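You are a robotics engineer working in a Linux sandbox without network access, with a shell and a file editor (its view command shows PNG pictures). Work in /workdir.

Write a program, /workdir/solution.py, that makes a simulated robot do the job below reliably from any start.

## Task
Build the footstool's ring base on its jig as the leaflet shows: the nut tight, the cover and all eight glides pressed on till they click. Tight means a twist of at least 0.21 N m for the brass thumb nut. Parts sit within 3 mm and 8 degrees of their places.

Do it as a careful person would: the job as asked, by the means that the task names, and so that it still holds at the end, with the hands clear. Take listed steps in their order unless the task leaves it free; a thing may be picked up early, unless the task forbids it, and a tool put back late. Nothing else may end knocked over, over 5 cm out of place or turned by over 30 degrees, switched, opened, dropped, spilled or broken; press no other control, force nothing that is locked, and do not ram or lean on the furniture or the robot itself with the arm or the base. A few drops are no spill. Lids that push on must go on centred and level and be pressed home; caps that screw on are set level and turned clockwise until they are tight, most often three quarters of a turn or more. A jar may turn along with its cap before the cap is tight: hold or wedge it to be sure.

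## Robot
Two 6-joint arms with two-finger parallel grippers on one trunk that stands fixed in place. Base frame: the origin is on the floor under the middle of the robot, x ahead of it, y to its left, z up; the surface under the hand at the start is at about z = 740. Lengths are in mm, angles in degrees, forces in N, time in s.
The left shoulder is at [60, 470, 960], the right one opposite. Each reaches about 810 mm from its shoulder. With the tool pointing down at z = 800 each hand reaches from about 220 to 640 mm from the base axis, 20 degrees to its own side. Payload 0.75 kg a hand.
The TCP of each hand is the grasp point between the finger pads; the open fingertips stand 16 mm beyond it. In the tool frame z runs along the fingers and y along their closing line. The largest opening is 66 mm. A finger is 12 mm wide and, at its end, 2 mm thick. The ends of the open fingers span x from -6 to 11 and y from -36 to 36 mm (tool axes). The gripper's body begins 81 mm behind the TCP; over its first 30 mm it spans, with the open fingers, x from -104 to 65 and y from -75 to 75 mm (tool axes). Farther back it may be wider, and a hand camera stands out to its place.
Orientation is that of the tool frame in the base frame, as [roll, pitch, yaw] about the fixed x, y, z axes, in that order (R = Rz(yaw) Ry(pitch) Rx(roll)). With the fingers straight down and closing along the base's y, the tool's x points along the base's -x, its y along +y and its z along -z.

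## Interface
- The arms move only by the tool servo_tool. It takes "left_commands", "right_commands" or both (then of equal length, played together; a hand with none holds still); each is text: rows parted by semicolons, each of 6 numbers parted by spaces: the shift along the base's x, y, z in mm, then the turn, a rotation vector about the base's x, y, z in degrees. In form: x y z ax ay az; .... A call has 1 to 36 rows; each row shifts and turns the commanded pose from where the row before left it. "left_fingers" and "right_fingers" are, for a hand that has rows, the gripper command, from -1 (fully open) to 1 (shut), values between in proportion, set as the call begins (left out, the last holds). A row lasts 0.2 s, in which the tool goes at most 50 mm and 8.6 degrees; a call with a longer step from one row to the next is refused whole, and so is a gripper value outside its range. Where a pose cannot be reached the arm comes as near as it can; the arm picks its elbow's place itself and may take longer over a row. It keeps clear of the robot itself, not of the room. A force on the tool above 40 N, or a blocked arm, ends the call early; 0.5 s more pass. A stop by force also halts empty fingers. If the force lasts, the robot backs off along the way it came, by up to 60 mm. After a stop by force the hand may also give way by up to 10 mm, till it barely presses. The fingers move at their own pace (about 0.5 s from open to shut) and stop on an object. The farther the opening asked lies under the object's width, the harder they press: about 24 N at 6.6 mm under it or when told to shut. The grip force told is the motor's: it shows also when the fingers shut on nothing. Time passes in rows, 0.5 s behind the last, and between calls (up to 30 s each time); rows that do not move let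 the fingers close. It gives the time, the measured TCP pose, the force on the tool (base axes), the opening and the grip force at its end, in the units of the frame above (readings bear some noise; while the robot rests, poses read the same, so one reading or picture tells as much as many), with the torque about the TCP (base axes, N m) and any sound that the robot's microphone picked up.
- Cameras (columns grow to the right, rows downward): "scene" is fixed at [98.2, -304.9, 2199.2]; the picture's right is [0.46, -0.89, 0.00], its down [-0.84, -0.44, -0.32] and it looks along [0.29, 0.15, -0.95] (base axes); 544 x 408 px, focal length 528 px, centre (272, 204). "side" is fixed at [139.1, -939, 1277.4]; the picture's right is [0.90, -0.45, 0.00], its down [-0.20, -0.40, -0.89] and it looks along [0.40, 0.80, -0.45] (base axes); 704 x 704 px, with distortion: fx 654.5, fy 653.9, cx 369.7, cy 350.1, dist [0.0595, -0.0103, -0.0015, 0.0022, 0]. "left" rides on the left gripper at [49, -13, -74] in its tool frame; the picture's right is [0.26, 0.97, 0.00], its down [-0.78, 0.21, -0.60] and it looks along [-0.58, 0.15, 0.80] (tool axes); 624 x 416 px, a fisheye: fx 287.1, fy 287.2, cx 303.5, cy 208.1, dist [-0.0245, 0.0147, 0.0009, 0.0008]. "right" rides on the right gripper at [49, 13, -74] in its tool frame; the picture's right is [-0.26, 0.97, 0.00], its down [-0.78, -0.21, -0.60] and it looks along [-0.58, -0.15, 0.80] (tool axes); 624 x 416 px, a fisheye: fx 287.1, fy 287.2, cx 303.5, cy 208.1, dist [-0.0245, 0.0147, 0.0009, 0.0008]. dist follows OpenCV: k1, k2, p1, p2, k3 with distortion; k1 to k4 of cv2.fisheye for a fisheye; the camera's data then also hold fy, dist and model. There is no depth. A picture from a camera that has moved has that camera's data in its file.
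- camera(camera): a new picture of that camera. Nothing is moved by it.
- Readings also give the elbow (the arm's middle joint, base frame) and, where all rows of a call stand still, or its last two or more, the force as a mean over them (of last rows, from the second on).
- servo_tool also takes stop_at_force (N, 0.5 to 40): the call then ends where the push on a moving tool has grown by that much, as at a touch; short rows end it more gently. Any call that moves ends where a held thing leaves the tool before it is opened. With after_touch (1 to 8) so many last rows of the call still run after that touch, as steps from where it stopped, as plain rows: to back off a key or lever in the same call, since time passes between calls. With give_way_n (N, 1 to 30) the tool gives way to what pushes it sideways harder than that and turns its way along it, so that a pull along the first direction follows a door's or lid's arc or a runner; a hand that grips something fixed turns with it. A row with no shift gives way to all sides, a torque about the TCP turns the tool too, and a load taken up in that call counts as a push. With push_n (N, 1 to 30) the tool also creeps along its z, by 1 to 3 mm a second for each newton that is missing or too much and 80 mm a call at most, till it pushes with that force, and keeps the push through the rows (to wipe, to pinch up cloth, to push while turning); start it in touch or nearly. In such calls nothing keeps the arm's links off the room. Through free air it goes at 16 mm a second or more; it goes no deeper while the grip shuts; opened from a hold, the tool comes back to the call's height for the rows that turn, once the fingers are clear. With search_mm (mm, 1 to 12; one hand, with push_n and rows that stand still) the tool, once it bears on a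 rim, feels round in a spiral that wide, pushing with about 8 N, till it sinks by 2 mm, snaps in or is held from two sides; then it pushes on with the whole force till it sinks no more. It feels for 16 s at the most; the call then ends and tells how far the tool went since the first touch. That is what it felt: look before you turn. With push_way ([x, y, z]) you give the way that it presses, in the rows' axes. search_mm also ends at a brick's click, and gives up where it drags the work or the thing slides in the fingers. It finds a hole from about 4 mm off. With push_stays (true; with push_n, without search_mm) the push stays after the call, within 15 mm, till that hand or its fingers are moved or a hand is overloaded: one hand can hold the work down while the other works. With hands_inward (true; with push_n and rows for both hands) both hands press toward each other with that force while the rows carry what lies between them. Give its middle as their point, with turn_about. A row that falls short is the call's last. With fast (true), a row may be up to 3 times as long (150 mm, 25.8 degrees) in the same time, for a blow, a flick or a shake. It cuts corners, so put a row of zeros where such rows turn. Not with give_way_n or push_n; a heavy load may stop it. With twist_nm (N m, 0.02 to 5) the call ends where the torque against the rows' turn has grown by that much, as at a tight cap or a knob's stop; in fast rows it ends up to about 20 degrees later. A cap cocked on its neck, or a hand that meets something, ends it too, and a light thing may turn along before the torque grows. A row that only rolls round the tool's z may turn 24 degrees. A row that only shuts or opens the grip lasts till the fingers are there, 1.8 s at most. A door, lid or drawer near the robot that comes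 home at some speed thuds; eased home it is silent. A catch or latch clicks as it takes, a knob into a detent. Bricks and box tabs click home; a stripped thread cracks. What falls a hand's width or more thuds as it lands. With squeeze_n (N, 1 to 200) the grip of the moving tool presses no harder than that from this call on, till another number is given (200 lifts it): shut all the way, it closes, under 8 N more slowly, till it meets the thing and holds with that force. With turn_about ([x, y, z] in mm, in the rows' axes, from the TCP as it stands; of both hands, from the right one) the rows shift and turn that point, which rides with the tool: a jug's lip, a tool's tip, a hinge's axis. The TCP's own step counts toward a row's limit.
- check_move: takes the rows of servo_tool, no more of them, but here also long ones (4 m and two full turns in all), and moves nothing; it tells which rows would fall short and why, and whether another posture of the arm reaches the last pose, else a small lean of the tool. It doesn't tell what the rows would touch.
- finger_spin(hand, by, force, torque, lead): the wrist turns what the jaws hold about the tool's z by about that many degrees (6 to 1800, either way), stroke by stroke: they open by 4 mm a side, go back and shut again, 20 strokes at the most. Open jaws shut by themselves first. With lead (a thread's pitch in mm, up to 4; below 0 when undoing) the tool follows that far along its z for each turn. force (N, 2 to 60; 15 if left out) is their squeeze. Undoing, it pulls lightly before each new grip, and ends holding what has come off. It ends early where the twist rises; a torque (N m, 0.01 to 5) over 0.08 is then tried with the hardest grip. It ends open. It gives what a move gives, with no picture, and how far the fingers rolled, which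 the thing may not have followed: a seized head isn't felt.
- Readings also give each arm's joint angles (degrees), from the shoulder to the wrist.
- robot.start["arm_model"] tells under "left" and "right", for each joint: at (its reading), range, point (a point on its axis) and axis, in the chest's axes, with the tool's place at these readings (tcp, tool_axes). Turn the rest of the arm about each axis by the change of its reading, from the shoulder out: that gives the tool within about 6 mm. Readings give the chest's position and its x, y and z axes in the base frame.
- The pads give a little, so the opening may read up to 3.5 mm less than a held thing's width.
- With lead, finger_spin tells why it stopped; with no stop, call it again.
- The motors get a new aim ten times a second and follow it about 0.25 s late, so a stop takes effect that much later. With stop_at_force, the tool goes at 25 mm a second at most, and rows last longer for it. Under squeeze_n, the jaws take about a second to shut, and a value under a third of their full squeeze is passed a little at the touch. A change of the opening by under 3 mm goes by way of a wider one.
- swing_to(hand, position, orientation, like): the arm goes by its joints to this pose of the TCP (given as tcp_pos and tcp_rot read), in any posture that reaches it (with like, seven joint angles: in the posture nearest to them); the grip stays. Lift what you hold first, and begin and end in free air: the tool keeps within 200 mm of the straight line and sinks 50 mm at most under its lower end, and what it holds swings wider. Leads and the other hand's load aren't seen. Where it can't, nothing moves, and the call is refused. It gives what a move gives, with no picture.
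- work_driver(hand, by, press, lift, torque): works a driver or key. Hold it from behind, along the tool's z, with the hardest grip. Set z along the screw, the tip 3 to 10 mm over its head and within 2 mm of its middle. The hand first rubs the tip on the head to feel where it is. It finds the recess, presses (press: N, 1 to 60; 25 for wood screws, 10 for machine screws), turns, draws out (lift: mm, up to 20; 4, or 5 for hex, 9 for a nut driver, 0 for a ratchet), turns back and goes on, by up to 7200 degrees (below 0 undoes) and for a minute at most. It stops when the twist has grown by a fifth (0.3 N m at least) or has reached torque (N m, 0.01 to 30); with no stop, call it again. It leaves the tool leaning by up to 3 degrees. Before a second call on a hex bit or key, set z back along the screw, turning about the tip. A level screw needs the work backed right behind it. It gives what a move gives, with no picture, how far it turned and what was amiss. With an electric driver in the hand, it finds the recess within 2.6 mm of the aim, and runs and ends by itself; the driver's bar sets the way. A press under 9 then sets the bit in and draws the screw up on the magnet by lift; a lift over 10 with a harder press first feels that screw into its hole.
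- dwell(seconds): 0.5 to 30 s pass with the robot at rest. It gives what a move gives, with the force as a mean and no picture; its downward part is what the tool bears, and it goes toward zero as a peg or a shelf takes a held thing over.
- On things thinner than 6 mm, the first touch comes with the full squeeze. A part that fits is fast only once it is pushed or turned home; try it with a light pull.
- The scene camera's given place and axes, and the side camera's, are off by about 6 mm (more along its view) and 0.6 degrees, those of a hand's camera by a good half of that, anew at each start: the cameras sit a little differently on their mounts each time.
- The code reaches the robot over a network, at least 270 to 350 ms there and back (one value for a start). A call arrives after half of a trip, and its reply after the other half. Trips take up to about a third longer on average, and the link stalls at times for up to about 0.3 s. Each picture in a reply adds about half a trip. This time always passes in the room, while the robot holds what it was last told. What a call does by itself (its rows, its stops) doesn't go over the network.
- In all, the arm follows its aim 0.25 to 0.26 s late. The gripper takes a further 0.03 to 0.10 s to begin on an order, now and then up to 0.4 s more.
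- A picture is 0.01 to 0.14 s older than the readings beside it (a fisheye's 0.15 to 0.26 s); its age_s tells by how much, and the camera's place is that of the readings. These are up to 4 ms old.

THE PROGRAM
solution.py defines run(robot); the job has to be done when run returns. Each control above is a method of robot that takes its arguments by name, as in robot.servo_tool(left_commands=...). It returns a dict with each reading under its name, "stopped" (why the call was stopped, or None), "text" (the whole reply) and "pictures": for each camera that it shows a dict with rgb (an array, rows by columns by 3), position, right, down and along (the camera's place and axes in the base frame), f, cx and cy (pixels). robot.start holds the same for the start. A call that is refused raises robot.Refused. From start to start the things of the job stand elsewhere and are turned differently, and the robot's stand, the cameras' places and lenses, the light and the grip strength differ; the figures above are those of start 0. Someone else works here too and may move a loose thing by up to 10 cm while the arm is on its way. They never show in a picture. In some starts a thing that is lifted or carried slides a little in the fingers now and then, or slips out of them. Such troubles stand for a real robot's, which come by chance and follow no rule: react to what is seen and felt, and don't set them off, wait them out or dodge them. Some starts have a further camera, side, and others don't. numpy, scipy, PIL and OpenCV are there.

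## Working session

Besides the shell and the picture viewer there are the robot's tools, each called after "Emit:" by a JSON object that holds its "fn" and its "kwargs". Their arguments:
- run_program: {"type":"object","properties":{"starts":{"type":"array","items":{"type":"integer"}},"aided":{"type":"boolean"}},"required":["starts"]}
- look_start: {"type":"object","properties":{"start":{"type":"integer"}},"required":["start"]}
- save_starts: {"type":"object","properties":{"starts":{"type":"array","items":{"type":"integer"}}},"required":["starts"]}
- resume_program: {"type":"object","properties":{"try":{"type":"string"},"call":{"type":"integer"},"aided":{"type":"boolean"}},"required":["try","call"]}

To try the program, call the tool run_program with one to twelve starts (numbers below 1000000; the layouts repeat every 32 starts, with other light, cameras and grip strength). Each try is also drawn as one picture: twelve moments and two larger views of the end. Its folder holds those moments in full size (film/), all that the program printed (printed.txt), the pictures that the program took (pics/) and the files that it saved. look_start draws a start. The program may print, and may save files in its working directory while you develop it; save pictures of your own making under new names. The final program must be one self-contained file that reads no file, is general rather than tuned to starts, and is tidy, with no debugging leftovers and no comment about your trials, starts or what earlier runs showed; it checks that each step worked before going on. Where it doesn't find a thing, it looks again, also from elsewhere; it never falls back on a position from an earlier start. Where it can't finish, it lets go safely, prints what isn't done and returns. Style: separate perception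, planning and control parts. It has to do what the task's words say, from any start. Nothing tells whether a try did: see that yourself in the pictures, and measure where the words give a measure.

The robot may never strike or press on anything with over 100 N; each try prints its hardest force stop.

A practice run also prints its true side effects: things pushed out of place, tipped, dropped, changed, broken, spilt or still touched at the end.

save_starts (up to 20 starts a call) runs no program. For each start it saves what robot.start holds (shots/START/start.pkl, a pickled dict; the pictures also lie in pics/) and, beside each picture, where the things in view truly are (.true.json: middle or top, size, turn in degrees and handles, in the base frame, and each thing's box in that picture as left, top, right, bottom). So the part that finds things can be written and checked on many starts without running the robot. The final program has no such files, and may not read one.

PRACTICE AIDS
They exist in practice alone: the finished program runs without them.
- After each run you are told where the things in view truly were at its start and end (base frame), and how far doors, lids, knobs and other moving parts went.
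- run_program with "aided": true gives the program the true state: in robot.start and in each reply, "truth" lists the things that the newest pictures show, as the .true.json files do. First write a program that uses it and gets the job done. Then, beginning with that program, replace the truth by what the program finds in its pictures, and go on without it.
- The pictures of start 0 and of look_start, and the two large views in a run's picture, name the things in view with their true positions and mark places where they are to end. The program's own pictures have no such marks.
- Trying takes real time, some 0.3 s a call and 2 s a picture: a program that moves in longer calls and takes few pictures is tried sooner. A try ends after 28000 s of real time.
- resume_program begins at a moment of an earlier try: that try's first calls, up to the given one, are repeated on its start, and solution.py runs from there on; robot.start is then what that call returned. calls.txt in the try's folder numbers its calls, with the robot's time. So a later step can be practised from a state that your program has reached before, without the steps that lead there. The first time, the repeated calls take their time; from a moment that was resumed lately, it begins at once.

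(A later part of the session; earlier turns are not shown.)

```bash
cd /workdir; ls -R runs/004_start0; cat runs/004_start0/calls.txt; head -c 9000 runs/004_start0/printed.txt
```

```text
runs/004_start0:
calls.txt
film
film.png
pics
printed.txt
solution.py

runs/004_start0/film:
00_0s.png
01_0s.png
02_0s.png
03_5s.png
04_5s.png
05_5s.png
06_5s.png
07_5s.png
08_5s.png
09_6s.png
10_6s.png
11_6s.png

runs/004_start0/pics:
000_left.json
000_left.png
000_right.json
000_right.png
000_scene.json
000_scene.png
000_side.json
000_side.png
002_right.json
002_right.png
007_right.json
007_right.png
1 1.1 s servo_tool
2 1.5 s camera
3 2.0 s check_move
4 3.8 s dwell
5 5.3 s servo_tool
6 5.6 s camera
['Refused', 'start']
dict_keys(['stopped', 'text', 'time', 'left_tcp_pos', 'left_tcp_rot', 'left_contact_force', 'left_ft_torque', 'left_width', 'left_finger_force', 'left_joint angles', 'left_elbow', 'right_tcp_pos', 'right_tcp_rot', 'right_contact_force', 'right_ft_torque', 'right_width', 'right_finger_force', 'right_joint angles', 'right_elbow', 'chest position', 'chest axes', 'truth', 'pictures', 'arm_model'])
[{'name': 'stool leg', 'centre': [711.0, 298.0, 749.0], 'size': [144.0, 22.0, 50.0], 'yaw': 95.0, 'tilt': 19, 'foot_top_z': [702.0, 796.0]}, {'name': 'stool leg', 'centre': [471.0, 313.0, 762.0], 'size': [144.0, 22.0, 50.0], 'yaw': -55.0, 'tilt': 23, 'foot_top_z': [711.0, 813.0]}, {'name': 'stool leg', 'centre': [558.0, 263.0, 782.0], 'size': [144.0, 22.0, 50.0], 'yaw': -87.0, 'tilt': 0, 'foot_top_z': [757.0, 807.0]}, {'name': 'stool leg', 'centre': [660.0, 164.0, 750.0], 'size': [144.0, 22.0, 50.0], 'yaw': 178.0, 'tilt': 90, 'foot_top_z': [737.0, 762.0]}, {'name': 'stool hub', 'centre': [707.0, -270.0, 781.0], 'size': [56.0, 56.0, 69.0], 'yaw': -152.0, 'tilt': 11, 'foot_top_z':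 [739.0, 822.0]}, {'name': 'clamp disc', 'centre': [647.0, -381.0, 759.0], 'size': [54.0, 54.0, 8.0], 'yaw': -90.0, 'tilt': 0, 'foot_top_z': [755.0, 763.0]}, {'name': 'brass thumb nut', 'centre': [545.0, -368.0, 755.0], 'size': [32.0, 32.0, 12.0], 'yaw': 25.0, 'tilt': 0, 'foot_top_z': [749.0, 761.0]}, {'name': 'hub cover', 'centre': [487.0, -495.0, 750.0], 'size': [43.0, 43.0, 21.0], 'yaw': -126.0, 'tilt': 0, 'foot_top_z': [740.0, 761.0]}, {'name': 'ring glide', 'centre': [384.0, -247.0, 747.0], 'size': [22.0, 22.0, 14.0], 'yaw': -72.0, 'tilt': 0, 'foot_top_z': [740.0, 754.0]}, {'name': 'ring glide', 'centre': [435.0, -267.0, 756.0], 'size': [22.0, 22.0, 14.0], 'yaw': 116.0, 'tilt': 0, 'foot_top_z': [749.0, 763.0]}, {'name': 'ring glide', 'centre': [778.0, -456.0, 747.0], 'size': [22.0, 22.0, 14.0], 'yaw': 23.0, 'tilt': 0, 'foot_top_z': [740.0, 754.0]}, {'name': 'ring glide', 'centre': [524.0, -210.0, 751.0], 'size': [22.0, 22.0, 14.0], 'yaw': -173.0, 'tilt': 85, 'foot_top_z': [736.0, 766.0]}, {'name': 'ring glide', 'centre': [393.0, -312.0, 747.0], 'size': [22.0, 22.0, 14.0], 'yaw': 101.0, 'tilt': 0, 'foot_top_z': [740.0, 754.0]}, {'name': 'ring glide', 'centre': [616.0, -457.0, 747.0], 'size': [22.0, 22.0, 14.0], 'yaw': -66.0, 'tilt': 0, 'foot_top_z': [740.0, 754.0]}, {'name': 'ring glide', 'centre': [390.0, -426.0, 747.0], 'size': [22.0, 22.0, 14.0], 'yaw': 51.0, 'tilt': 0, 'foot_top_z': [740.0, 754.0]}, {'name': 'ring glide', 'centre': [576.0, -230.0, 756.0], 'size': [22.0, 22.0, 14.0], 'yaw': 104.0, 'tilt': 0, 'foot_top_z': [749.0, 763.0]}]
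0.5509777069091797 time: 1.1
left_tcp_pos: [349.5, 45.7, 970.9]
left_tcp_rot: [178.9, -0.9, 179.8]
left_contact_force: [-2.4, 3.1, -0.7]
left_ft_torque: [-0.05, -0.05, 0.01]
left_width: 66.1
left_finger_force: 0.0
left_joint angles: [55.7, 34.4, 0.0, 56.3, 0.1, 90.7, 55.4]
left_elbow: [184.0, 289.4, 1175.3]
right_tcp_pos: [367.0, -198.0, 978.3]
right_tcp_rot: [-179.6, -0.6, -179.8]
right_contact_force: [0.2, 0.3, 2.4]
right_ft_torque: [-0.11, -0.01, -0.04]
right_width: 66.0
right_finger_force: 0.0
right_joint angles: [41.5, 11.8, 0.0, 90.4, 0.1, 78.6, 41.2]
right_elbow: [149.0, -393.3, 1241.1]
right joints allow a turn about the tool's z of: [130.0, -210.0]
chest position: [-0.0, 0.0, 960.0]
chest axes: [[1.0, 0.0, 0.0], [0.0, 1.0, 0.0], [0.0, 0.0, 1.0]] dict_keys(['stopped', 'text', 'time', 'left_tcp_pos', 'left_tcp_rot', 'left_contact_force', 'left_ft_torque', 'left_width', 'left_finger_force', 'left_joint angles', 'left_elbow', 'right_tcp_pos', 'right_tcp_rot', 'right_contact_force', 'right_ft_torque', 'right_width', 'right_finger_force', 'right_joint angles', 'right_elbow', "right joints allow a turn about the tool's z of", 'chest position', 'chest axes', 'truth', 'pictures']) dict_keys([])
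1.272078514099121 taken dict_keys(['stopped', 'text', 'taken', 'truth', 'pictures']) dict_keys(['right'])
[{'name': 'stool leg', 'centre': [711.0, 298.0, 749.0], 'size': [144.0, 22.0, 50.0], 'yaw': 95.0, 'tilt': 19, 'foot_top_z': [702.0, 796.0]}, {'name': 'stool leg', 'centre': [471.0, 313.0, 762.0], 'size': [144.0, 22.0, 50.0], 'yaw': -55.0, 'tilt': 23, 'foot_top_z': [711.0, 813.0]}, {'name': 'stool leg', 'centre': [558.0, 263.0, 782.0], 'size': [144.0, 22.0, 50.0], 'yaw': -87.0, 'tilt': 0, 'foot_top_z': [757.0, 807.0]}, {'name': 'stool leg', 'centre': [660.0, 164.0, 750.0], 'size': [144.0, 22.0, 50.0], 'yaw': 178.0, 'tilt': 90, 'foot_top_z': [737.0, 762.0]}, {'name': 'stool hub', 'centre': [707.0, -270.0, 781.0], 'size': [56.0, 56.0, 69.0], 'yaw': -152.0, 'tilt': 11, 'foot_top_z': [739.0, 822.0]}, {'name': 'clamp disc', 'centre': [647.0, -381.0, 759.0], 'size': [54.0, 54.0, 8.0], 'yaw': -90.0, 'tilt': 0, 'foot_top_z': [755.0, 763.0]}, {'name': 'brass thumb nut', 'centre': [545.0, -368.0, 755.0], 'size': [32.0, 32.0, 12.0], 'yaw': 25.0, 'tilt': 0, 'foot_top_z': [749.0, 761.0]}, {'name': 'hub cover', 'centre': [487.0, -495.0, 750.0], 'size': [43.0, 43.0, 21.0], 'yaw': -126.0, 'tilt': 0, 'foot_top_z': [740.0, 761.0]}, {'name': 'ring glide', 'centre': [384.0, -247.0, 747.0], 'size': [22.0, 22.0, 14.0], 'yaw': -72.0, 'tilt': 0, 'foot_top_z': [740.0, 754.0]}, {'name': 'ring glide', 'centre': [435.0, -267.0, 756.0], 'size': [22.0, 22.0, 14.0], 'yaw': 116.0, 'tilt': 0, 'foot_top_z': [749.0, 763.0]}, {'name': 'ring glide', 'centre': [778.0, -456.0, 747.0], 'size': [22.0, 22.0, 14.0], 'yaw': 23.0, 'tilt': 0, 'foot_top_z': [740.0, 754.0]}, {'name': 'ring glide', 'centre': [524.0, -210.0, 751.0], 'size': [22.0, 22.0, 14.0], 'yaw': -173.0, 'tilt': 85, 'foot_top_z': [736.0, 766.0]},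 {'name': 'ring glide', 'centre': [393.0, -312.0, 747.0], 'size': [22.0, 22.0, 14.0], 'yaw': 101.0, 'tilt': 0, 'foot_top_z': [740.0, 754.0]}, {'name': 'ring glide', 'centre': [616.0, -457.0, 747.0], 'size': [22.0, 22.0, 14.0], 'yaw': -66.0, 'tilt': 0, 'foot_top_z': [740.0, 754.0]}, {'name': 'ring glide', 'centre': [390.0, -426.0, 747.0], 'size': [22.0, 22.0, 14.0], 'yaw': 51.0, 'tilt': 0, 'foot_top_z': [740.0, 754.0]}, {'name': 'ring glide', 'centre': [576.0, -230.0, 756.0], 'size': [22.0, 22.0, 14.0], 'yaw': 104.0, 'tilt': 0, 'foot_top_z': [749.0, 763.0]}]
0.38927245140075684 right hand would fall short: row 1, 2 (row 1: the arm is stretched; short by 210.0 mm and 0.0 degrees; no clear posture reaches the last pose from here) dict_keys(['stopped', 'text', 'right hand would fall short', 'truth', 'pictures'])
0.7278139591217041 time: 3.8
left_tcp_pos: [349.6, 45.7, 971.0]
left_tcp_rot: [179.0, -0.9, 179.8]
left_contact_force: [-0.9, 2.6, -1.2]
left_mean force: [-1.7, 2.46, -1.17]
left_ft_torque: [0.0, -0.1, 0.03]
left_width: 66.1
left_finger_force: 0.0
left_joint angles: [55.7, 34.4, 0.0, 56.3, 0.1, 90.7, 55.4]
left_elbow: [184.0, 289.4, 1175.3]
right_tcp_pos: [367.0, -198.0, 977.4]
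right_tcp_rot: [-179.5, -0.6, -179.8]
right_contact_force: [-0.1, 0.6, 2.8]
right_mean force: [0.23, 0.74, 2.46]
right_ft_torque: [-0.06, -0.02, -0.05]
right_width: 66.0
right_finger_force: 0.0
right_joint angles: [41.5, 11.8, 0.0, 90.5, 0.1, 78.5, 41.2]
right_elbow: [149.0, -393.3, 1241.1]
chest position: [-0.0, 0.0, 960.0]
chest axes: [[1.0, 0.0, 0.0], [0.0, 1.0, 0.0], [0.0, 0.0, 1.0]] dict_keys(['stopped', 'text', 'time', 'left_tcp_pos', 'left_tcp_rot', 'left_contact_force', 'left_mean force', 'left_ft_torque', 'left_width', 'left_finger_force', 'left_joint angles', 'left_elbow', 'right_tcp_pos', 'right_tcp_rot', 'right_contact_force', 'right_mean force', 'right_ft_torque', 'right_width', 'right_finger_force', 'right_joint angles', 'right_elbow', 'chest position', 'chest axes', 'truth', 'pictures'])
1.3859612941741943 time: 5.3
left_tcp_pos: [349.6, 45.6, 971.0]
left_tcp_rot: [179.0, -0.9, 179.8]
left_contact_force: [-2.6, 2.9, -0.8]
left_mean force: [-1.53, 2.3, -0.88]
left_ft_torque: [-0.03, -0.09, 0.01]
left_width: 66.1
left_finger_force: 0.0
left_joint angles: [55.7, 34.4, 0.0, 56.3, 0.1, 90.7, 55.4]
left_elbow: [184.0, 289.4, 1175.3]
right_tcp_pos: [366.6, -198.9, 976.0]
right_tcp_rot: [-179.3, -0.7, -179.8]
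right_contact_force: [-1.7, -1.2, 0.3]
right_mean force: [-0.18, -0.6, 1.51]
right_ft_torque: [0.09, 0.01, 0.0]
right_width: 0.0
right_finger_force: 17.6
right_joint angles: [41.5, 11.9, 0.0, 90.8, 0.0, 78.4, 41.2]
right_elbow: [149.0, -393.3, 1241.1]
right joints allow a turn about the tool's z of: [130.0, -210.0]
chest position: [-0.0, 0.0, 960.0]
chest axes: [[1.0, 0.0, 0.0], [0.0, 1.0, 0.0], [0.0, 0.0, 1.0]] dict_keys(['stopped', 'text', 'time', 'left_tcp_pos', 'left_tcp_rot', 'left_contact_force', 'left_mean force', 'left_ft_torque', 'left_width', 'left_finger_force', 'left_joint angles', 'left_elbow', 'right_tcp_pos', 'right_tcp_rot', 'right_contact_force', 'right_mean force', 'right_ft_torque', 'right_width', 'right_finger_force', 'right_joint angles', 'right_elbow', "right joints allow a turn about the tool's z of", 'chest position', 'chest axes', 'tr
```

View /workdir/runs/003_start2/pics/000_side.png

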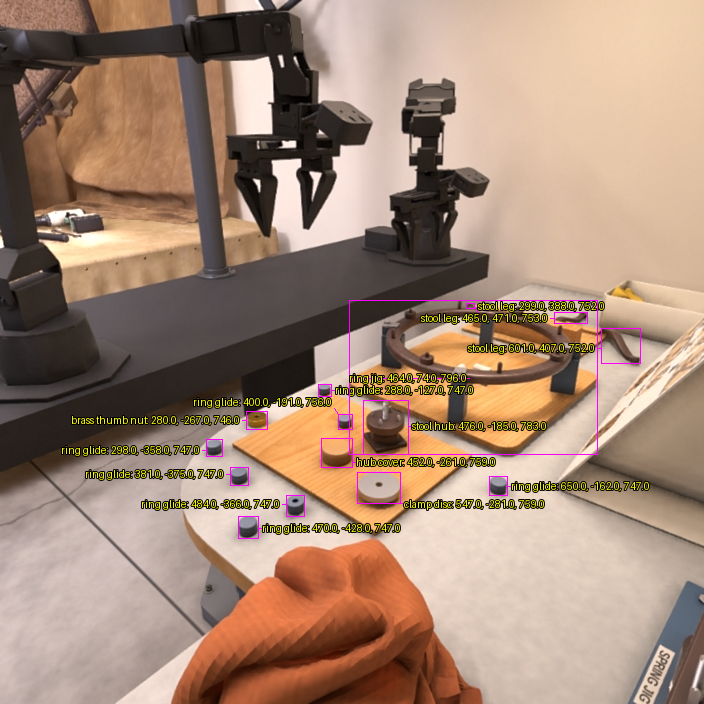

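View /workdir/runs/004_start0/film.png

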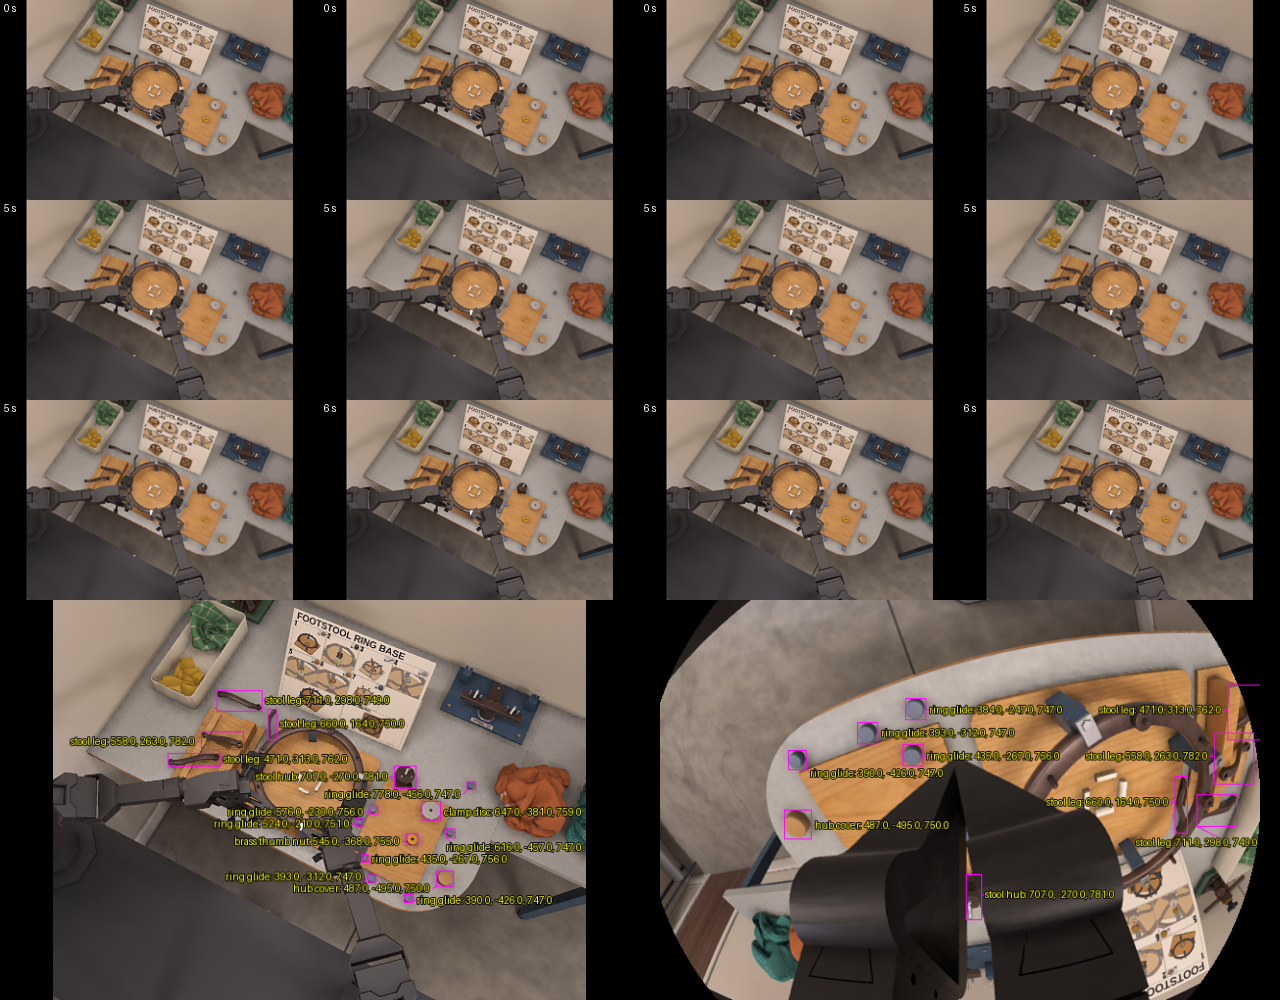

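```bash
cd /workdir; cat > devlib.py <<'E'
import numpy as np, time, pickle, os, sys
from scipy.spatial.transform import Rotation as Rot
DOWN=np.array([[-1,0,0],[0,1,0],[0,0,-1.]])
def Rv(v): return Rot.from_rotvec(np.asarray(v,float),degrees=True).as_matrix()
def ori(yaw=0,pitch=0,roll=0):
    "pitch>0: fingers point forward"
    return Rv([0,0,yaw])@Rv([0,-pitch,0])@Rv([roll,0,0])@DOWN
class Dev:
    def __init__(s,robot):
        s.r=robot; s.last=robot.start; s.log=[]; s.cmd={h:s.pose(h) for h in('left','right')}
    def pose(s,h):
        return np.array(s.last[h+'_tcp_pos']),Rot.from_euler('xyz',s.last[h+'_tcp_rot'],degrees=True).as_matrix()
    def rows(s,h,rows,**k):
        for i in range(0,len(rows),36):
            txt=';'.join(' '.join('%.3f'%v for v in r) for r in rows[i:i+36])
            s.last=s.r.servo_tool(**{h+'_commands':txt},**k)
            p,R=s.cmd[h]
            for r in rows[i:i+36]:
                p=p+np.array(r[:3]);R=Rv(r[3:])@R
            s.cmd[h]=(p,R)
            s.log.append(('move',h,s.cmd[h],{a:b for a,b in s.last.items() if a!='pictures'}))
            if s.last['stopped']: print('STOP',s.last['stopped']);break
        return s.last
    def go(s,h,p,R=None,f=None,v=40,rest=1,**k):
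        p0,R0=s.cmd[h]
        if R is None:R=R0
        d=np.array(p,float)-p0; w=Rot.from_matrix(R@R0.T).as_rotvec(degrees=True)
        n=int(max(1,np.ceil(np.linalg.norm(d)/v),np.ceil(np.linalg.norm(w)/8)))
        if f is not None:k[h+'_fingers']=f
        return s.rows(h,[np.r_[d,w]/n]*n+[np.zeros(6)]*rest,**k)
    def err(s,h,tag=''):
        p,R=s.pose(h);p0,R0=s.cmd[h]
        print(tag,h,'cmd',np.round(p0,1),'err',np.round(p-p0,1),np.round(Rot.from_matrix(R@R0.T).as_rotvec(degrees=True),1),'F',s.last[h+'_contact_force'],'w',s.last[h+'_width'],'q',s.last[h+'_joint angles'])
    def pic(s,c,tag=''):
        r=s.r.camera(camera=c)
        s.log.append(('pic',c,tag,r['pictures'][c],{a:b for a,b in s.last.items() if a not in('pictures','truth')},r.get('truth')))
        return r['pictures'][c]
    def save(s): pickle.dump(s.log,open('log.pkl','wb'))
E
cat > solution.py <<'E'
import sys,os
print(os.getcwd(), os.listdir('.'), os.path.exists('/workdir/devlib.py'), os.cpu_count())
sys.path.insert(0,'/workdir')
from devlib import *
def run(robot):
    d=Dev(robot)
    t0=time.time()
    d.go('left',[350,330,950],ori());d.err('left')
    d.pic('left','rack')
    h='right'
    for p,o in [([560,-30,930],ori(20)),([600,-60,950],ori(0,15)),([640,-60,900],ori(0,15)),([640,-140,900],ori(0,15)),([500,-30,900],ori(30,-20)),([560,-30,900],ori(60,-30)),([560,-30,820],ori(30,0)),
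                ([700,-270,860],ori(0,0)),([670,-270,830],ori(0,15)),([647,-381,800],ori(0,0)),([610,-381,775],ori(0,30)),([545,-368,790],ori(0,0)),([487,-495,790],ori(0,0)),([524,-230,790],ori(90,0))]:
        d.go(h,[*d.cmd[h][0][:2],max(d.cmd[h][0][2],880)])
        d.go(h,[p[0],p[1],max(p[2],880)],o)
        d.go(h,p,o,rest=2);d.err(h);d.pic(h)
    d.go(h,[450,-330,900],ori())
    d.err(h)
    for i in range(3):
        d.rows(h,[np.zeros(6)]);d.err(h,'zero')
    for ax in range(3):
        for sgn in (1,-1):
            for i in range(5):
                r=np.zeros(6);r[ax]=sgn*1.
                d.rows(h,[r]);d.err(h,'step')
    h='left'
    for p,o in [([558,263,850],ori(0,0)),([540,263,830],ori(0,20)),([558,263,850],ori(-90,0)),([660,190,880],ori(-90,0)),([690,298,800],ori(0,10))]:
        d.go(h,[*d.cmd[h][0][:2],max(d.cmd[h][0][2],880)])
        d.go(h,[p[0],p[1],max(p[2],880)],o)
        d.go(h,p,o,rest=2);d.err(h);d.pic(h)
    d.pic('scene');d.pic('side')
    d.save();print(time.time()-t0)
E
```

```text
(no output)
```

Emit:
{"fn": "run_program", "kwargs": {"starts": [0], "aided": true}}

```text
start 0: the program ran to its end; ended at 148 s after 114 calls; force stops 0; side effects: none; picture: runs/005_start0/film.png
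truly, at the start (base frame, mm): stool leg middle [711.0, 298.0, 749.0], turned 95.0 degrees; stool leg middle [471.0, 313.0, 762.0], turned -55.0 degrees; stool leg middle [558.0, 263.0, 782.0], turned -87.0 degrees; stool leg middle [660.0, 164.0, 750.0], turned 178.0 degrees; stool hub middle [707.0, -270.0, 781.0], turned -152.0 degrees; clamp disc middle [647.0, -381.0, 759.0], turned -90.0 degrees; brass thumb nut middle [545.0, -368.0, 755.0], turned 25.0 degrees; hub cover middle [487.0, -495.0, 750.0], turned -126.0 degrees; ring glide middle [384.0, -247.0, 747.0], turned -72.0 degrees; ring glide middle [435.0, -267.0, 756.0], turned 116.0 degrees; ring glide middle [778.0, -456.0, 747.0], turned 23.0 degrees; ring glide middle [524.0, -210.0, 751.0], turned -173.0 degrees; ring glide middle [393.0, -312.0, 747.0], turned 101.0 degrees; ring glide middle [616.0, -457.0, 747.0], turned -66.0 degrees; ring glide middle [390.0, -426.0, 747.0], turned 51.0 degrees; ring glide middle [576.0, -230.0, 756.0], turned 104.0 degrees
truly, at the end (base frame, mm): stool leg middle [711.0, 298.0, 749.0], turned 95.0 degrees; stool leg middle [471.0, 313.0, 762.0], turned -55.0 degrees; stool leg middle [558.0, 263.0, 782.0], turned -87.0 degrees; stool leg middle [660.0, 164.0, 750.0], turned 178.0 degrees; stool hub middle [707.0, -270.0, 781.0], turned -152.0 degrees; clamp disc middle [647.0, -381.0, 759.0], turned -90.0 degrees; brass thumb nut middle [545.0, -368.0, 755.0], turned 25.0 degrees; hub cover middle [487.0, -495.0, 750.0], turned -126.0 degrees; ring glide middle [384.0, -247.0, 747.0], turned -72.0 degrees; ring glide middle [435.0, -267.0, 756.0], turned 116.0 degrees; ring glide middle [778.0, -456.0, 747.0], turned 23.0 degrees; ring glide middle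 [524.0, -210.0, 751.0], turned -173.0 degrees; ring glide middle [393.0, -312.0, 747.0], turned 101.0 degrees; ring glide middle [616.0, -457.0, 747.0], turned -66.0 degrees; ring glide middle [390.0, -426.0, 747.0], turned 51.0 degrees; ring glide middle [576.0, -230.0, 756.0], turned 104.0 degrees
329.  900.] err [-121.   -72.9   33.6] [ 12.7 -11.6 -37.3] F [2.5, 2.2, 0.0] w 66.0 q [10.4, -19.7, 0.0, 137.0, 7.3, 46.9, 43.7]
step right cmd [ 450. -330.  900.] err [-120.6  -73.8   33.9] [ 12.7 -11.6 -37.3] F [5.1, 2.3, -0.3] w 66.0 q [9.9, -19.7, 0.0, 137.0, 7.4, 46.9, 43.1]
step right cmd [ 450. -330.  901.] err [-121.1  -74.    33. ] [ 12.7 -11.5 -37.3] F [3.3, 1.6, -1.0] w 66.0 q [9.9, -19.7, 0.0, 137.0, 7.5, 47.0, 43.1]
step right cmd [ 450. -330.  902.] err [-122.   -74.2   32.8] [ 12.7 -11.5 -37.3] F [3.1, 0.7, -1.5] w 66.0 q [9.9, -20.0, 0.0, 137.0, 7.5, 47.3, 43.1]
step right cmd [ 450. -330.  903.] err [-122.5  -74.    31.9] [ 12.6 -11.4 -37.4] F [2.7, 0.4, -3.1] w 66.0 q [9.9, -20.0, 0.0, 137.0, 7.5, 47.5, 43.1]
step right cmd [ 450. -330.  904.] err [-123.3  -74.    30.7] [ 12.6 -11.1 -37.3] F [0.7, 1.0, -4.3] w 66.0 q [9.9, -20.0, 0.0, 137.0, 7.5, 47.7, 43.1]
step right cmd [ 450. -330.  905.] err [-124.   -74.2   29.8] [ 12.5 -11.  -37.3] F [0.5, -0.3, -3.9] w 66.0 q [9.9, -20.1, 0.0, 137.0, 7.5, 47.9, 43.1]
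step right cmd [ 450. -330.  904.] err [-123.8  -74.2   31.1] [ 12.5 -11.1 -37.3] F [1.7, 0.9, -1.7] w 66.0 q [9.9, -20.1, 0.0, 136.9, 7.5, 47.9, 43.1]
step right cmd [ 450. -330.  903.] err [-123.2  -74.2   32.6] [ 12.6 -11.2 -37.3] F [1.6, -0.4, -0.8] w 66.0 q [9.9, -20.1, 0.0, 136.9, 7.5, 47.8, 43.1]
step right cmd [ 450. -330.  902.] err [-121.9  -74.1   33.6] [ 12.7 -11.6 -37.3] F [1.5, 1.0, 0.4] w 66.0 q [9.9, -20.1, 0.0, 136.9, 7.5, 47.4, 43.1]
step right cmd [ 450. -330.  901.] err [-121.4  -74.1   34.7] [ 12.8 -11.8 -37.4] F [0.3, 1.2, 0.6] w 66.0 q [9.9, -20.1, 0.0, 136.9, 7.5, 47.2, 43.1]
step right cmd [ 450. -330.  900.] err [-120.6  -74.    36.2] [ 13.  -11.9 -37.3] F [0.7, -0.2, 2.4] w 66.0 q [9.9, -20.1, 0.0, 136.9, 7.5, 47.0, 43.1]
 left cmd [558. 263. 850.] err [-1.8 -2.9  6.5] [-0.9 -0.   0. ] F [2.0, -0.8, 2.6] w 66.1 q [22.6, 43.2, 0.0, 62.5, 0.9, 73.9, 22.3]
 left cmd [540. 263. 830.] err [-0.3  1.1  7. ] [-1.1 -0.  -0.1] F [1.6, 0.7, 3.2] w 66.1 q [26.2, 31.1, 0.0, 91.6, -12.2, 39.5, 34.4]
 left cmd [558. 263. 850.] err [-0.8 -0.4  6.2] [-0.5  2.1  0.5] F [-0.4, 0.4, 3.3] w 66.1 q [22.2, 45.0, 0.0, 59.4, 1.3, 77.4, -67.6]
 left cmd [660. 190. 880.] err [-63.   46.3  -0.2] [-0.2  2.6  0.2] F [-5.9, 2.2, 0.9] w 66.1 q [23.1, 65.5, 0.0, 15.2, 1.2, 101.7, -66.5]
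 left cmd [690. 298. 800.] err [-65.4  40.2   4.9] [-1.2 -0.1 -0.6] F [-0.4, 1.0, 2.8] w 66.1 q [13.5, 49.1, 0.0, 62.4, -1.3, 58.4, 13.5]
93.30309772491455
```

```bash
cd /workdir; ls runs/005_start0; head -42 runs/005_start0/printed.txt | cut -c1-170; cat > mt.py <<'E'
import sys,glob,numpy as np,cv2
from PIL import Image
def mont(ims,out,cols=3,labels=None):
    h=max(i.shape[0] for i in ims);w=max(i.shape[1] for i in ims)
    rows=(len(ims)+cols-1)//cols
    M=np.zeros((rows*h,cols*w,3),np.uint8)
    for k,i in enumerate(ims):
        if i.ndim==2:i=np.dstack([i]*3)
        r,c=divmod(k,cols);M[r*h:r*h+i.shape[0],c*w:c*w+i.shape[1]]=i
        if labels: cv2.putText(M,str(labels[k]),(c*w+3,r*h+14),0,.5,(0,255,0),1,cv2.LINE_AA)
    Image.fromarray(M).save(out)
if __name__=='__main__':
    fs=sys.argv[3:]
    mont([np.array(Image.open(f).convert('RGB')) for f in fs],sys.argv[1],int(sys.argv[2]),[f.split('/')[-1] for f in fs])
E
python3 mt.py v/a.png 3 $(ls runs/005_start0/pics/*.png | tail -n +5 | head -12)
```

```text
calls.txt
film
film.png
log.pkl
pics
printed.txt
solution.py
/workdir/runs/005_start0 ['.link', 'solution.py', 'printed.txt', 'pics'] True 2
 left cmd [350. 330. 950.] err [-0.6 -1.5  4.6] [-0.6  0.5  0. ] F [6.0, -3.8, 0.2] w 66.1 q [25.6, -3.1, 0.0, 114.3, 0.8, 69.0, 25.2]
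 right cmd [560. -30. 930.] err [-73.2 -62.3  28.4] [-0.5  0.5 -7.6] F [-3.3, -2.5, -0.4] w 66.0 q [41.5, 58.4, 0.0, 13.8, 0.1, 108.5, 29.1]
 right cmd [600. -60. 950.] err [-74.  -60.   15.2] [ 1.   1.3 -6.6] F [13.3, 10.9, 2.1] w 66.0 q [40.0, 43.0, 0.0, 43.1, -9.2, 84.0, 46.8]
 right cmd [640. -60. 900.] err [-74.9 -63.3  25. ] [ 1.5  0.8 -7. ] F [-13.0, -8.6, -3.3] w 66.0 q [37.3, 52.6, 0.0, 32.8, -8.8, 83.5, 44.6]
 right cmd [ 640. -140.  900.] err [-73.7 -66.2  16.2] [ 1.   1.4 -7.3] F [11.9, 7.0, 0.2] w 66.0 q [30.1, 39.0, 0.0, 59.7, -7.9, 70.2, 39.4]
 right cmd [500. -30. 900.] err [-60.4 -74.2  24. ] [ -1.4  -3.7 -10. ] F [3.1, 3.2, 0.6] w 66.0 q [42.4, 61.5, 0.0, 16.3, 4.5, 119.2, 24.5]
 right cmd [560. -30. 900.] err [-121.   -75.    24.3] [  6.  -11.7 -39.3] F [-3.4, -3.6, -1.1] w 66.0 q [42.4, 61.4, 0.0, 16.3, 4.5, 119.4, 24.2]
 right cmd [560. -30. 820.] err [-119.1  -76.9   33.2] [ 17.2  -4.  -37.8] F [0.9, 1.0, 2.8] w 66.0 q [41.8, 30.9, 0.0, 87.6, 6.6, 45.0, 45.9]
 right cmd [ 700. -270.  860.] err [-120.6  -73.8   33.3] [ 12.9 -12.  -37.4] F [0.3, 0.2, 2.4] w 66.0 q [11.9, 29.0, 0.0, 82.3, 6.1, 52.1, 46.5]
 right cmd [ 670. -270.  830.] err [-120.8  -76.1   33.7] [ 22.  -12.1 -33. ] F [1.0, 0.1, 2.8] w 66.0 q [13.9, 21.2, 0.0, 106.6, 2.3, 21.0, 48.7]
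 right cmd [ 647. -381.  800.] err [-121.1  -74.9   34.1] [ 13.  -12.1 -37.6] F [0.8, 0.7, 2.7] w 66.0 q [-1.9, 24.1, 0.0, 103.9, 14.2, 37.7, 25.7]
 right cmd [ 610. -381.  775.] err [-120.9  -73.1   35.3] [ 30.  -11.9 -25.7] F [1.8, 0.2, 2.9] w 66.0 q [-2.6, 20.4, 0.0, 134.2, 151.7, 22.0, -116.7]
 right cmd [ 545. -368.  790.] err [-120.3  -75.5   36.4] [ 13.2 -12.2 -37.3] F [-0.3, -0.1, 2.6] w 66.0 q [-0.5, 10.8, 0.0, 128.2, 19.1, 26.7, 21.0]
 right cmd [ 487. -495.  790.] err [-119.6  -73.6   36.6] [ 13.4 -12.3 -37.2] F [2.2, 0.0, 4.4] w 66.0 q [-26.7, 7.0, 0.0, 134.1, 28.5, 31.8, -12.7]
 right cmd [ 524. -230.  790.] err [-120.1  -76.1   35.8] [ 12.3  13.7 -37.6] F [1.5, 0.6, 3.3] w 66.0 q [16.4, 21.8, 0.0, 110.2, 21.9, 54.2, -49.7]
 right cmd [ 450. -330.  900.] err [-119.8  -73.    35.1] [ 12.9 -11.8 -37. ] F [4.8, 0.4, -0.5] w 66.0 q [10.0, -19.7, 0.0, 136.8, 7.7, 46.9, 42.7]
zero right cmd [ 450. -330.  900.] err [-119.9  -73.1   34.9] [ 12.9 -11.8 -37. ] F [5.3, 2.1, -0.8] w 66.0 q [10.0, -19.7, 0.0, 136.8, 7.6, 46.9, 42.8]
zero right cmd [ 450. -330.  900.] err [-120.1  -73.2   34.8] [ 12.9 -11.8 -37. ] F [5.5, 0.7, 0.1] w 66.0 q [10.0, -19.7, 0.0, 136.8, 7.6, 46.9, 42.8]
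zero right cmd [ 450. -330.  900.] err [-120.2  -73.3   34.7] [ 12.9 -11.8 -37. ] F [4.8, 1.0, -0.2] w 66.0 q [9.9, -19.7, 0.0, 136.8, 7.6, 46.9, 42.8]
step right cmd [ 451. -330.  900.] err [-121.2  -73.2   35. ] [ 12.9 -11.8 -37.1] F [2.3, 1.0, 0.6] w 66.0 q [9.9, -19.7, 0.0, 136.9, 7.6, 46.9, 42.8]
step right cmd [ 452. -330.  900.] err [-122.2  -73.3   34.9] [ 12.9 -11.8 -37.1] F [-1.0, -0.1, 0.5] w 66.0 q [9.9, -19.8, 0.0, 136.9, 7.6, 46.9, 42.8]
step right cmd [ 453. -330.  900.] err [-123.1  -73.7   34.5] [ 12.9 -11.6 -37.1] F [-3.8, -0.4, 0.7] w 66.0 q [9.8, -19.7, 0.0, 136.9, 7.6, 46.9, 42.8]
step right cmd [ 454. -330.  900.] err [-123.9  -73.8   33.4] [ 12.8 -11.5 -37.2] F [-4.0, 1.0, 0.6] w 66.0 q [9.8, -19.4, 0.0, 136.8, 7.6, 46.8, 42.8]
step right cmd [ 455. -330.  900.] err [-124.7  -73.9   33.5] [ 12.8 -11.6 -37.2] F [-4.6, 0.3, -1.1] w 66.0 q [9.8, -19.4, 0.0, 136.8, 7.6, 46.8, 42.8]
step right cmd [ 454. -330.  900.] err [-123.6  -73.9   33.6] [ 12.8 -11.6 -37.2] F [-3.8, 0.4, -1.1] w 66.0 q [9.8, -19.4, 0.0, 136.8, 7.6, 46.8, 42.8]
step right cmd [ 453. -330.  900.] err [-122.4  -73.9   33.7] [ 12.8 -11.6 -37.2] F [-1.2, -0.4, 0.2] w 66.0 q [9.8, -19.4, 0.0, 136.8, 7.6, 46.8, 42.8]
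step right cmd [ 452. -330.  900.] err [-121.6  -73.9   33.7] [ 12.8 -11.5 -37.2] F [1.4, -0.4, -1.2] w 66.0 q [9.8, -19.4, 0.0, 136.8, 7.6, 46.9, 42.8]
step right cmd [ 451. -330.  900.] err [-120.7  -73.9   33.7] [ 12.8 -11.5 -37.2] F [4.8, 1.1, 0.3] w 66.0 q [9.8, -19.4, 0.0, 136.8, 7.6, 46.9, 42.8]
step right cmd [ 450. -330.  900.] err [-119.7  -73.7   34.4] [ 12.8 -11.7 -37.2] F [5.3, 1.0, 0.8] w 66.0 q [9.8, -19.6, 0.0, 136.8, 7.6, 46.9, 42.8]
step right cmd [ 450. -329.  900.] err [-119.8  -74.9   34.3] [ 12.8 -11.7 -37.4] F [3.9, -0.6, -0.1] w 66.0 q [9.8, -19.6, 0.0, 136.8, 7.6, 46.9, 43.0]
step right cmd [ 450. -328.  900.] err [-120.   -75.3   34.4] [ 12.8 -11.7 -37.4] F [5.2, 0.5, 0.0] w 66.0 q [10.0, -19.6, 0.0, 136.9, 7.5, 46.9, 43.2]
step right cmd [ 450. -327.  900.] err [-120.5  -75.7   34.2] [ 12.7 -11.6 -37.4] F [3.5, -1.1, 0.3] w 66.0 q [10.2, -19.6, 0.0, 136.9, 7.4, 46.9, 43.5]
step right cmd [ 450. -326.  900.] err [-120.9  -75.6   34.1] [ 12.7 -11.6 -37.4] F [3.6, -2.1, 0.2] w 66.0 q [10.4, -19.6, 0.0, 136.9, 7.3, 46.9, 43.8]
step right cmd [ 450. -325.  900.] err [-121.1  -76.    34.1] [ 12.7 -11.6 -37.4] F [3.2, 0.0, 0.6] w 66.0 q [10.6, -19.6, 0.0, 136.9, 7.2, 46.9, 44.1]
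step right cmd [ 450. -326.  900.] err [-121.1  -74.9   34. ] [ 12.7 -11.6 -37.4] F [2.4, -0.5, -0.4] w 66.0 q [10.6, -19.6, 0.0, 136.9, 7.2, 46.9, 44.1]
step right cmd [ 450. -327.  900.] err [-121.2  -73.9   34. ] [ 12.7 -11.6 -37.4] F [4.3, 2.0, 0.3] w 66.0 q [10.7, -19.6, 0.0, 136.9, 7.2, 46.9, 44.1]
step right cmd [ 450. -328.  900.] err [-121.2  -73.3   34. ] [ 12.6 -11.6 -37.3] F [3.3, 1.3, -0.4] w 66.0 q [10.6, -19.7, 0.0, 137.0, 7.2, 46.9, 43.9]
step right cmd [ 450. -329.  900.] err [-121.   -72.9   33.6] [ 12.7 -11.6 -37.3] F [2.5, 2.2, 0.0] w 66.0 q [10.4, -19.7, 0.0, 137.0, 7.3, 46.9, 43.7]
step right cmd [ 450. -330.  900.] err [-120.6  -73.8   33.9] [ 12.7 -11.6 -37.3] F [5.1, 2.3, -0.3] w 66.0 q [9.9, -19.7, 0.0, 137.0, 7.4, 46.9, 43.1]
step right cmd [ 450. -330.  901.] err [-121.1  -74.    33. ] [ 12.7 -11.5 -37.3] F [3.3, 1.6, -1.0] w 66.0 q [9.9, -19.7, 0.0, 137.0, 7.5, 47.0, 43.1]
step right cmd [ 450. -330.  902.] err [-122.   -74.2   32.8] [ 12.7 -11.5 -37.3] F [3.1, 0.7, -1.5] w 66.0 q [9.9, -20.0, 0.0, 137.0, 7.5, 47.3, 43.1]
```

View /workdir/v/a.png

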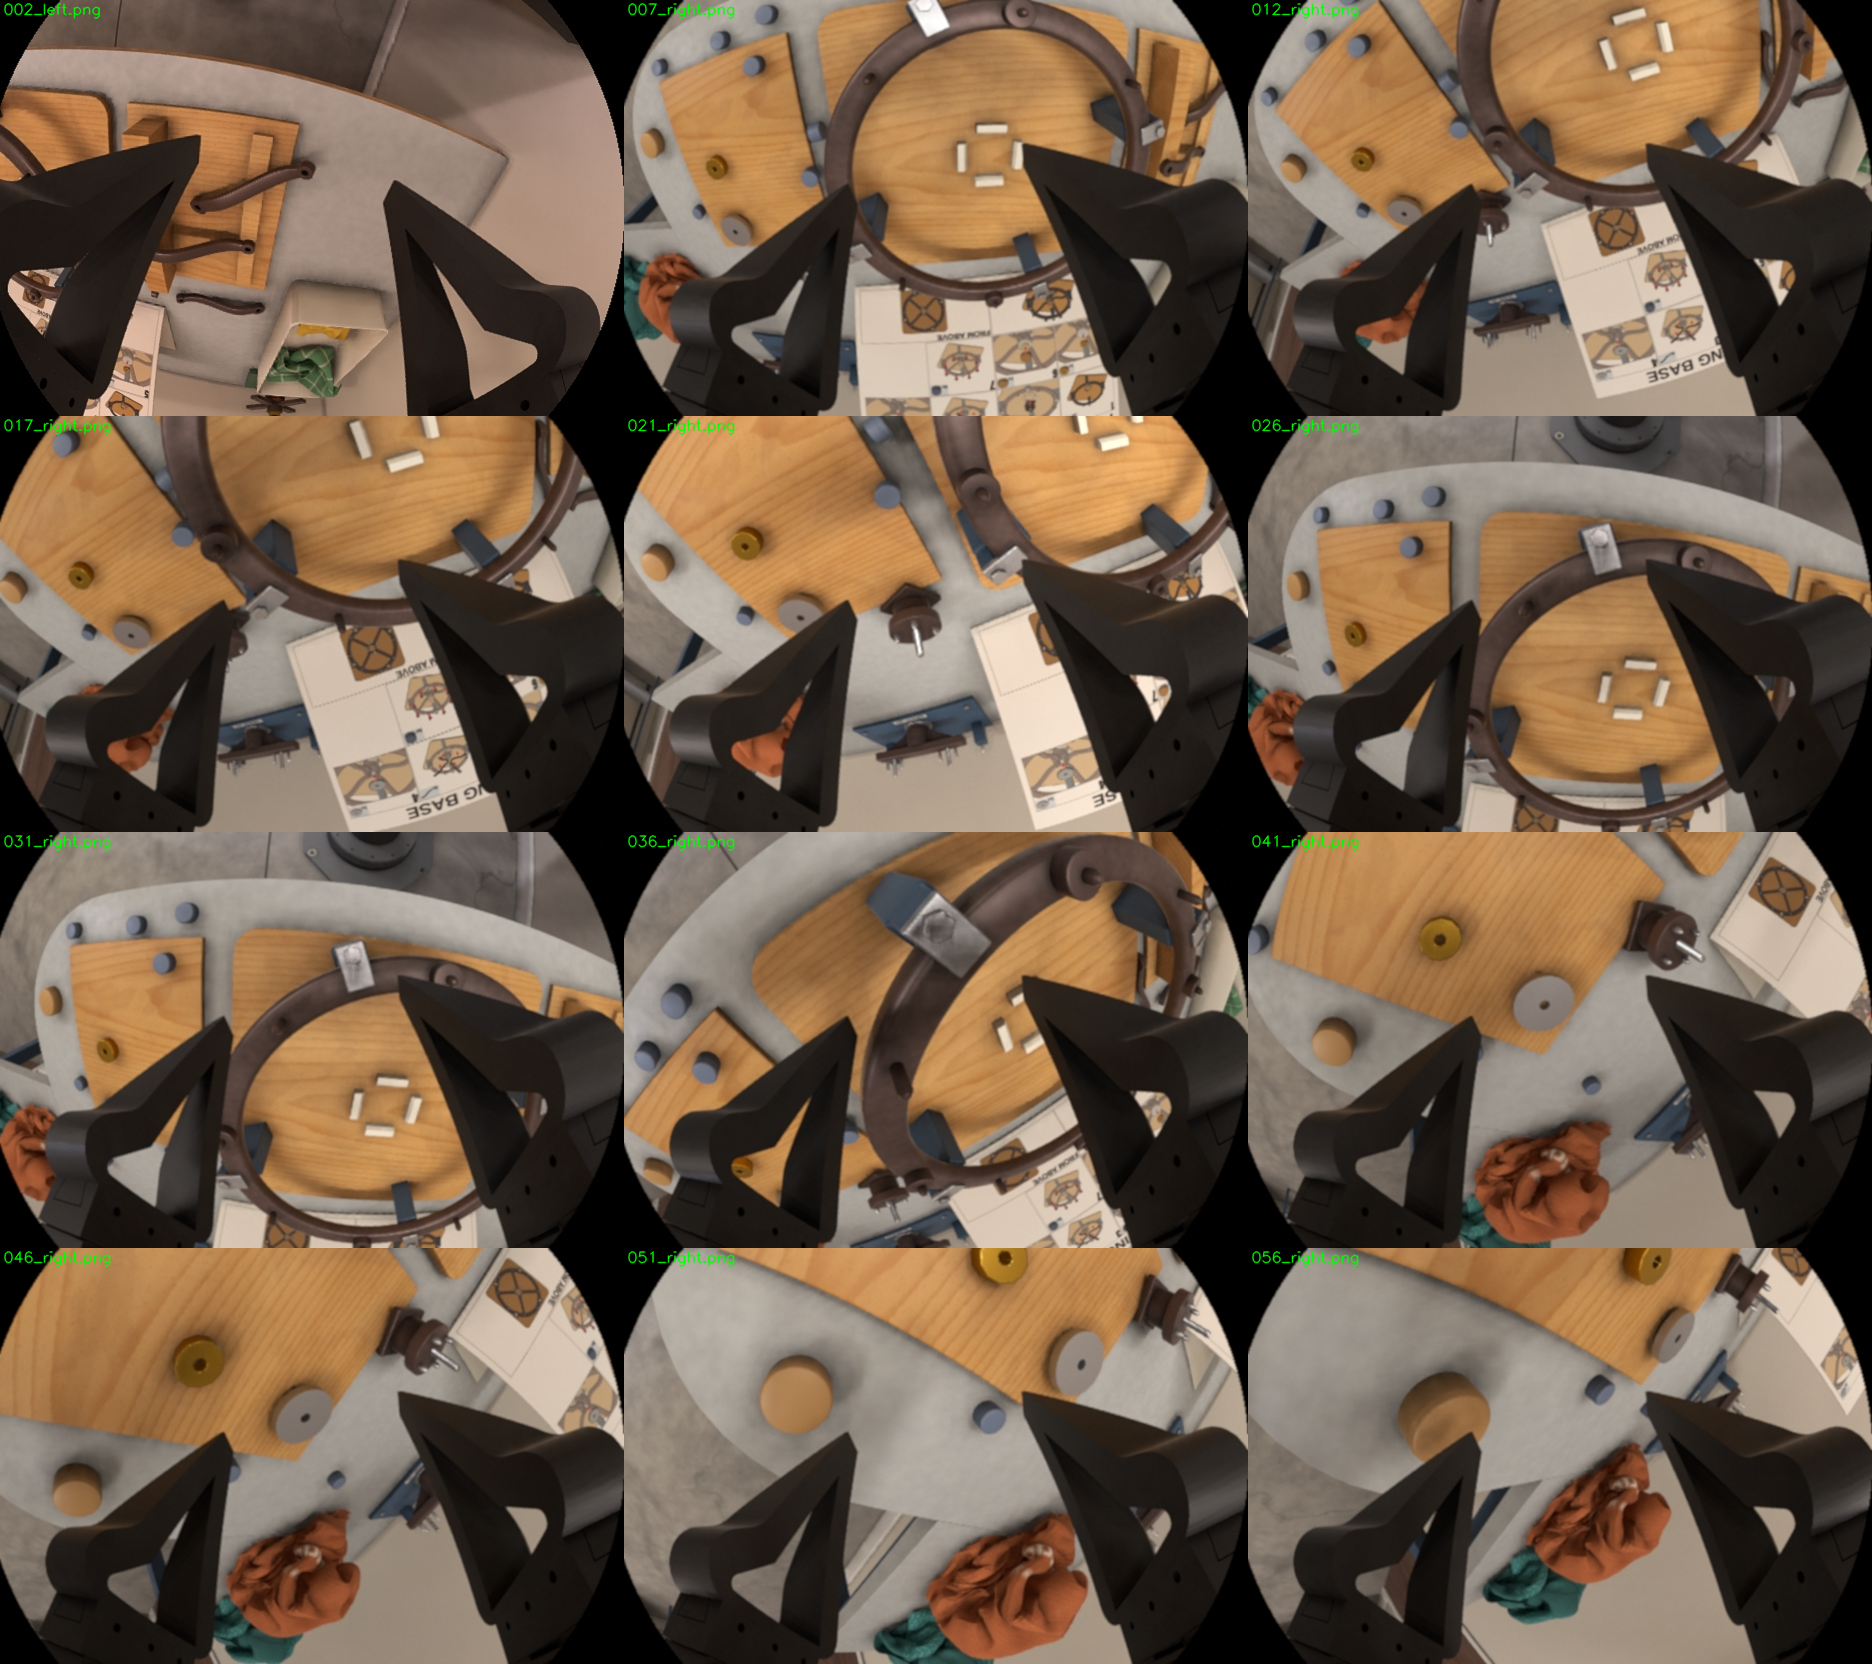

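```bash
cd /workdir; cat > t.py <<'E'
import pickle, numpy as np, cv2
from mt import mont
ims=[];lab=[]
for i in range(32):
    s=pickle.load(open(f'shots/{i}/start.pkl','rb'))
    o=[]
    for c in('left','right'):
        im=s['pictures'][c]['rgb'];g=cv2.cvtColor(im,cv2.COLOR_RGB2GRAY).astype(np.float32)
        gx=np.hypot(cv2.Sobel(g,cv2.CV_32F,1,0),cv2.Sobel(g,cv2.CV_32F,0,1))
        b=cv2.GaussianBlur(g,(0,0),2);gb=np.hypot(cv2.Sobel(b,cv2.CV_32F,1,0),cv2.Sobel(b,cv2.CV_32F,0,1))
        noise=np.median(np.abs(g-cv2.blur(g,(3,3)))[50:350,100:500])
        o.append(f"{c[0]} sharp {np.percentile(gx,99.5)/np.percentile(gb,99.5):.2f} noise {noise:.2f} p95 {np.percentile(g,95):.0f}")
    print(i,*o)
    ims.append(cv2.resize(s['pictures']['right']['rgb'],None,fx=.5,fy=.5,interpolation=cv2.INTER_AREA));lab.append(i)
mont(ims,'v/a.png',6,lab)
E
python3 t.py
```

```text
0 l sharp 2.47 noise 0.89 p95 168 r sharp 1.85 noise 0.67 p95 175
1 l sharp 1.85 noise 0.78 p95 226 r sharp 2.34 noise 0.89 p95 217
2 l sharp 1.77 noise 0.78 p95 220 r sharp 2.14 noise 0.78 p95 224
3 l sharp 2.06 noise 0.78 p95 191 r sharp 2.13 noise 0.78 p95 226
4 l sharp 2.66 noise 1.00 p95 253 r sharp 1.94 noise 0.67 p95 205
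5 l sharp 2.88 noise 1.11 p95 191 r sharp 2.34 noise 0.78 p95 190
6 l sharp 2.37 noise 0.89 p95 205 r sharp 1.83 noise 0.67 p95 211
7 l sharp 2.40 noise 0.89 p95 200 r sharp 1.96 noise 0.78 p95 212
8 l sharp 2.32 noise 0.78 p95 175 r sharp 2.31 noise 0.78 p95 152
9 l sharp 2.29 noise 1.00 p95 225 r sharp 2.34 noise 0.78 p95 166
10 l sharp 2.19 noise 0.89 p95 225 r sharp 2.30 noise 0.78 p95 205
11 l sharp 2.36 noise 0.89 p95 223 r sharp 2.46 noise 0.89 p95 232
12 l sharp 2.28 noise 0.89 p95 214 r sharp 1.76 noise 0.67 p95 212
13 l sharp 1.97 noise 0.78 p95 188 r sharp 2.51 noise 0.78 p95 173
14 l sharp 1.92 noise 0.78 p95 175 r sharp 2.22 noise 0.78 p95 200
15 l sharp 2.25 noise 0.78 p95 174 r sharp 2.78 noise 0.89 p95 192
16 l sharp 2.67 noise 1.11 p95 205 r sharp 1.77 noise 0.67 p95 193
17 l sharp 2.21 noise 0.89 p95 232 r sharp 2.12 noise 0.78 p95 240
18 l sharp 1.88 noise 0.78 p95 185 r sharp 2.19 noise 0.67 p95 157
19 l sharp 2.88 noise 1.00 p95 199 r sharp 1.97 noise 0.67 p95 172
20 l sharp 2.18 noise 0.78 p95 189 r sharp 2.30 noise 0.67 p95 133
21 l sharp 1.81 noise 0.78 p95 191 r sharp 2.62 noise 1.00 p95 224
22 l sharp 2.70 noise 1.00 p95 193 r sharp 1.89 noise 0.67 p95 207
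23 l sharp 2.29 noise 0.78 p95 191 r sharp 2.22 noise 0.89 p95 227
24 l sharp 1.92 noise 0.78 p95 175 r sharp 1.85 noise 0.67 p95 160
25 l sharp 2.60 noise 1.00 p95 229 r sharp 1.87 noise 0.67 p95 245
26 l sharp 2.17 noise 0.78 p95 174 r sharp 2.19 noise 0.78 p95 177
27 l sharp 2.29 noise 1.00 p95 209 r sharp 2.10 noise 0.78 p95 209
28 l sharp 2.11 noise 0.89 p95 212 r sharp 1.73 noise 0.67 p95 185
29 l sharp 2.34 noise 0.89 p95 206 r sharp 1.92 noise 0.67 p95 213
30 l sharp 2.64 noise 0.89 p95 178 r sharp 2.19 noise 0.78 p95 212
31 l sharp 2.27 noise 0.78 p95 161 r sharp 2.30 noise 0.78 p95 215
```

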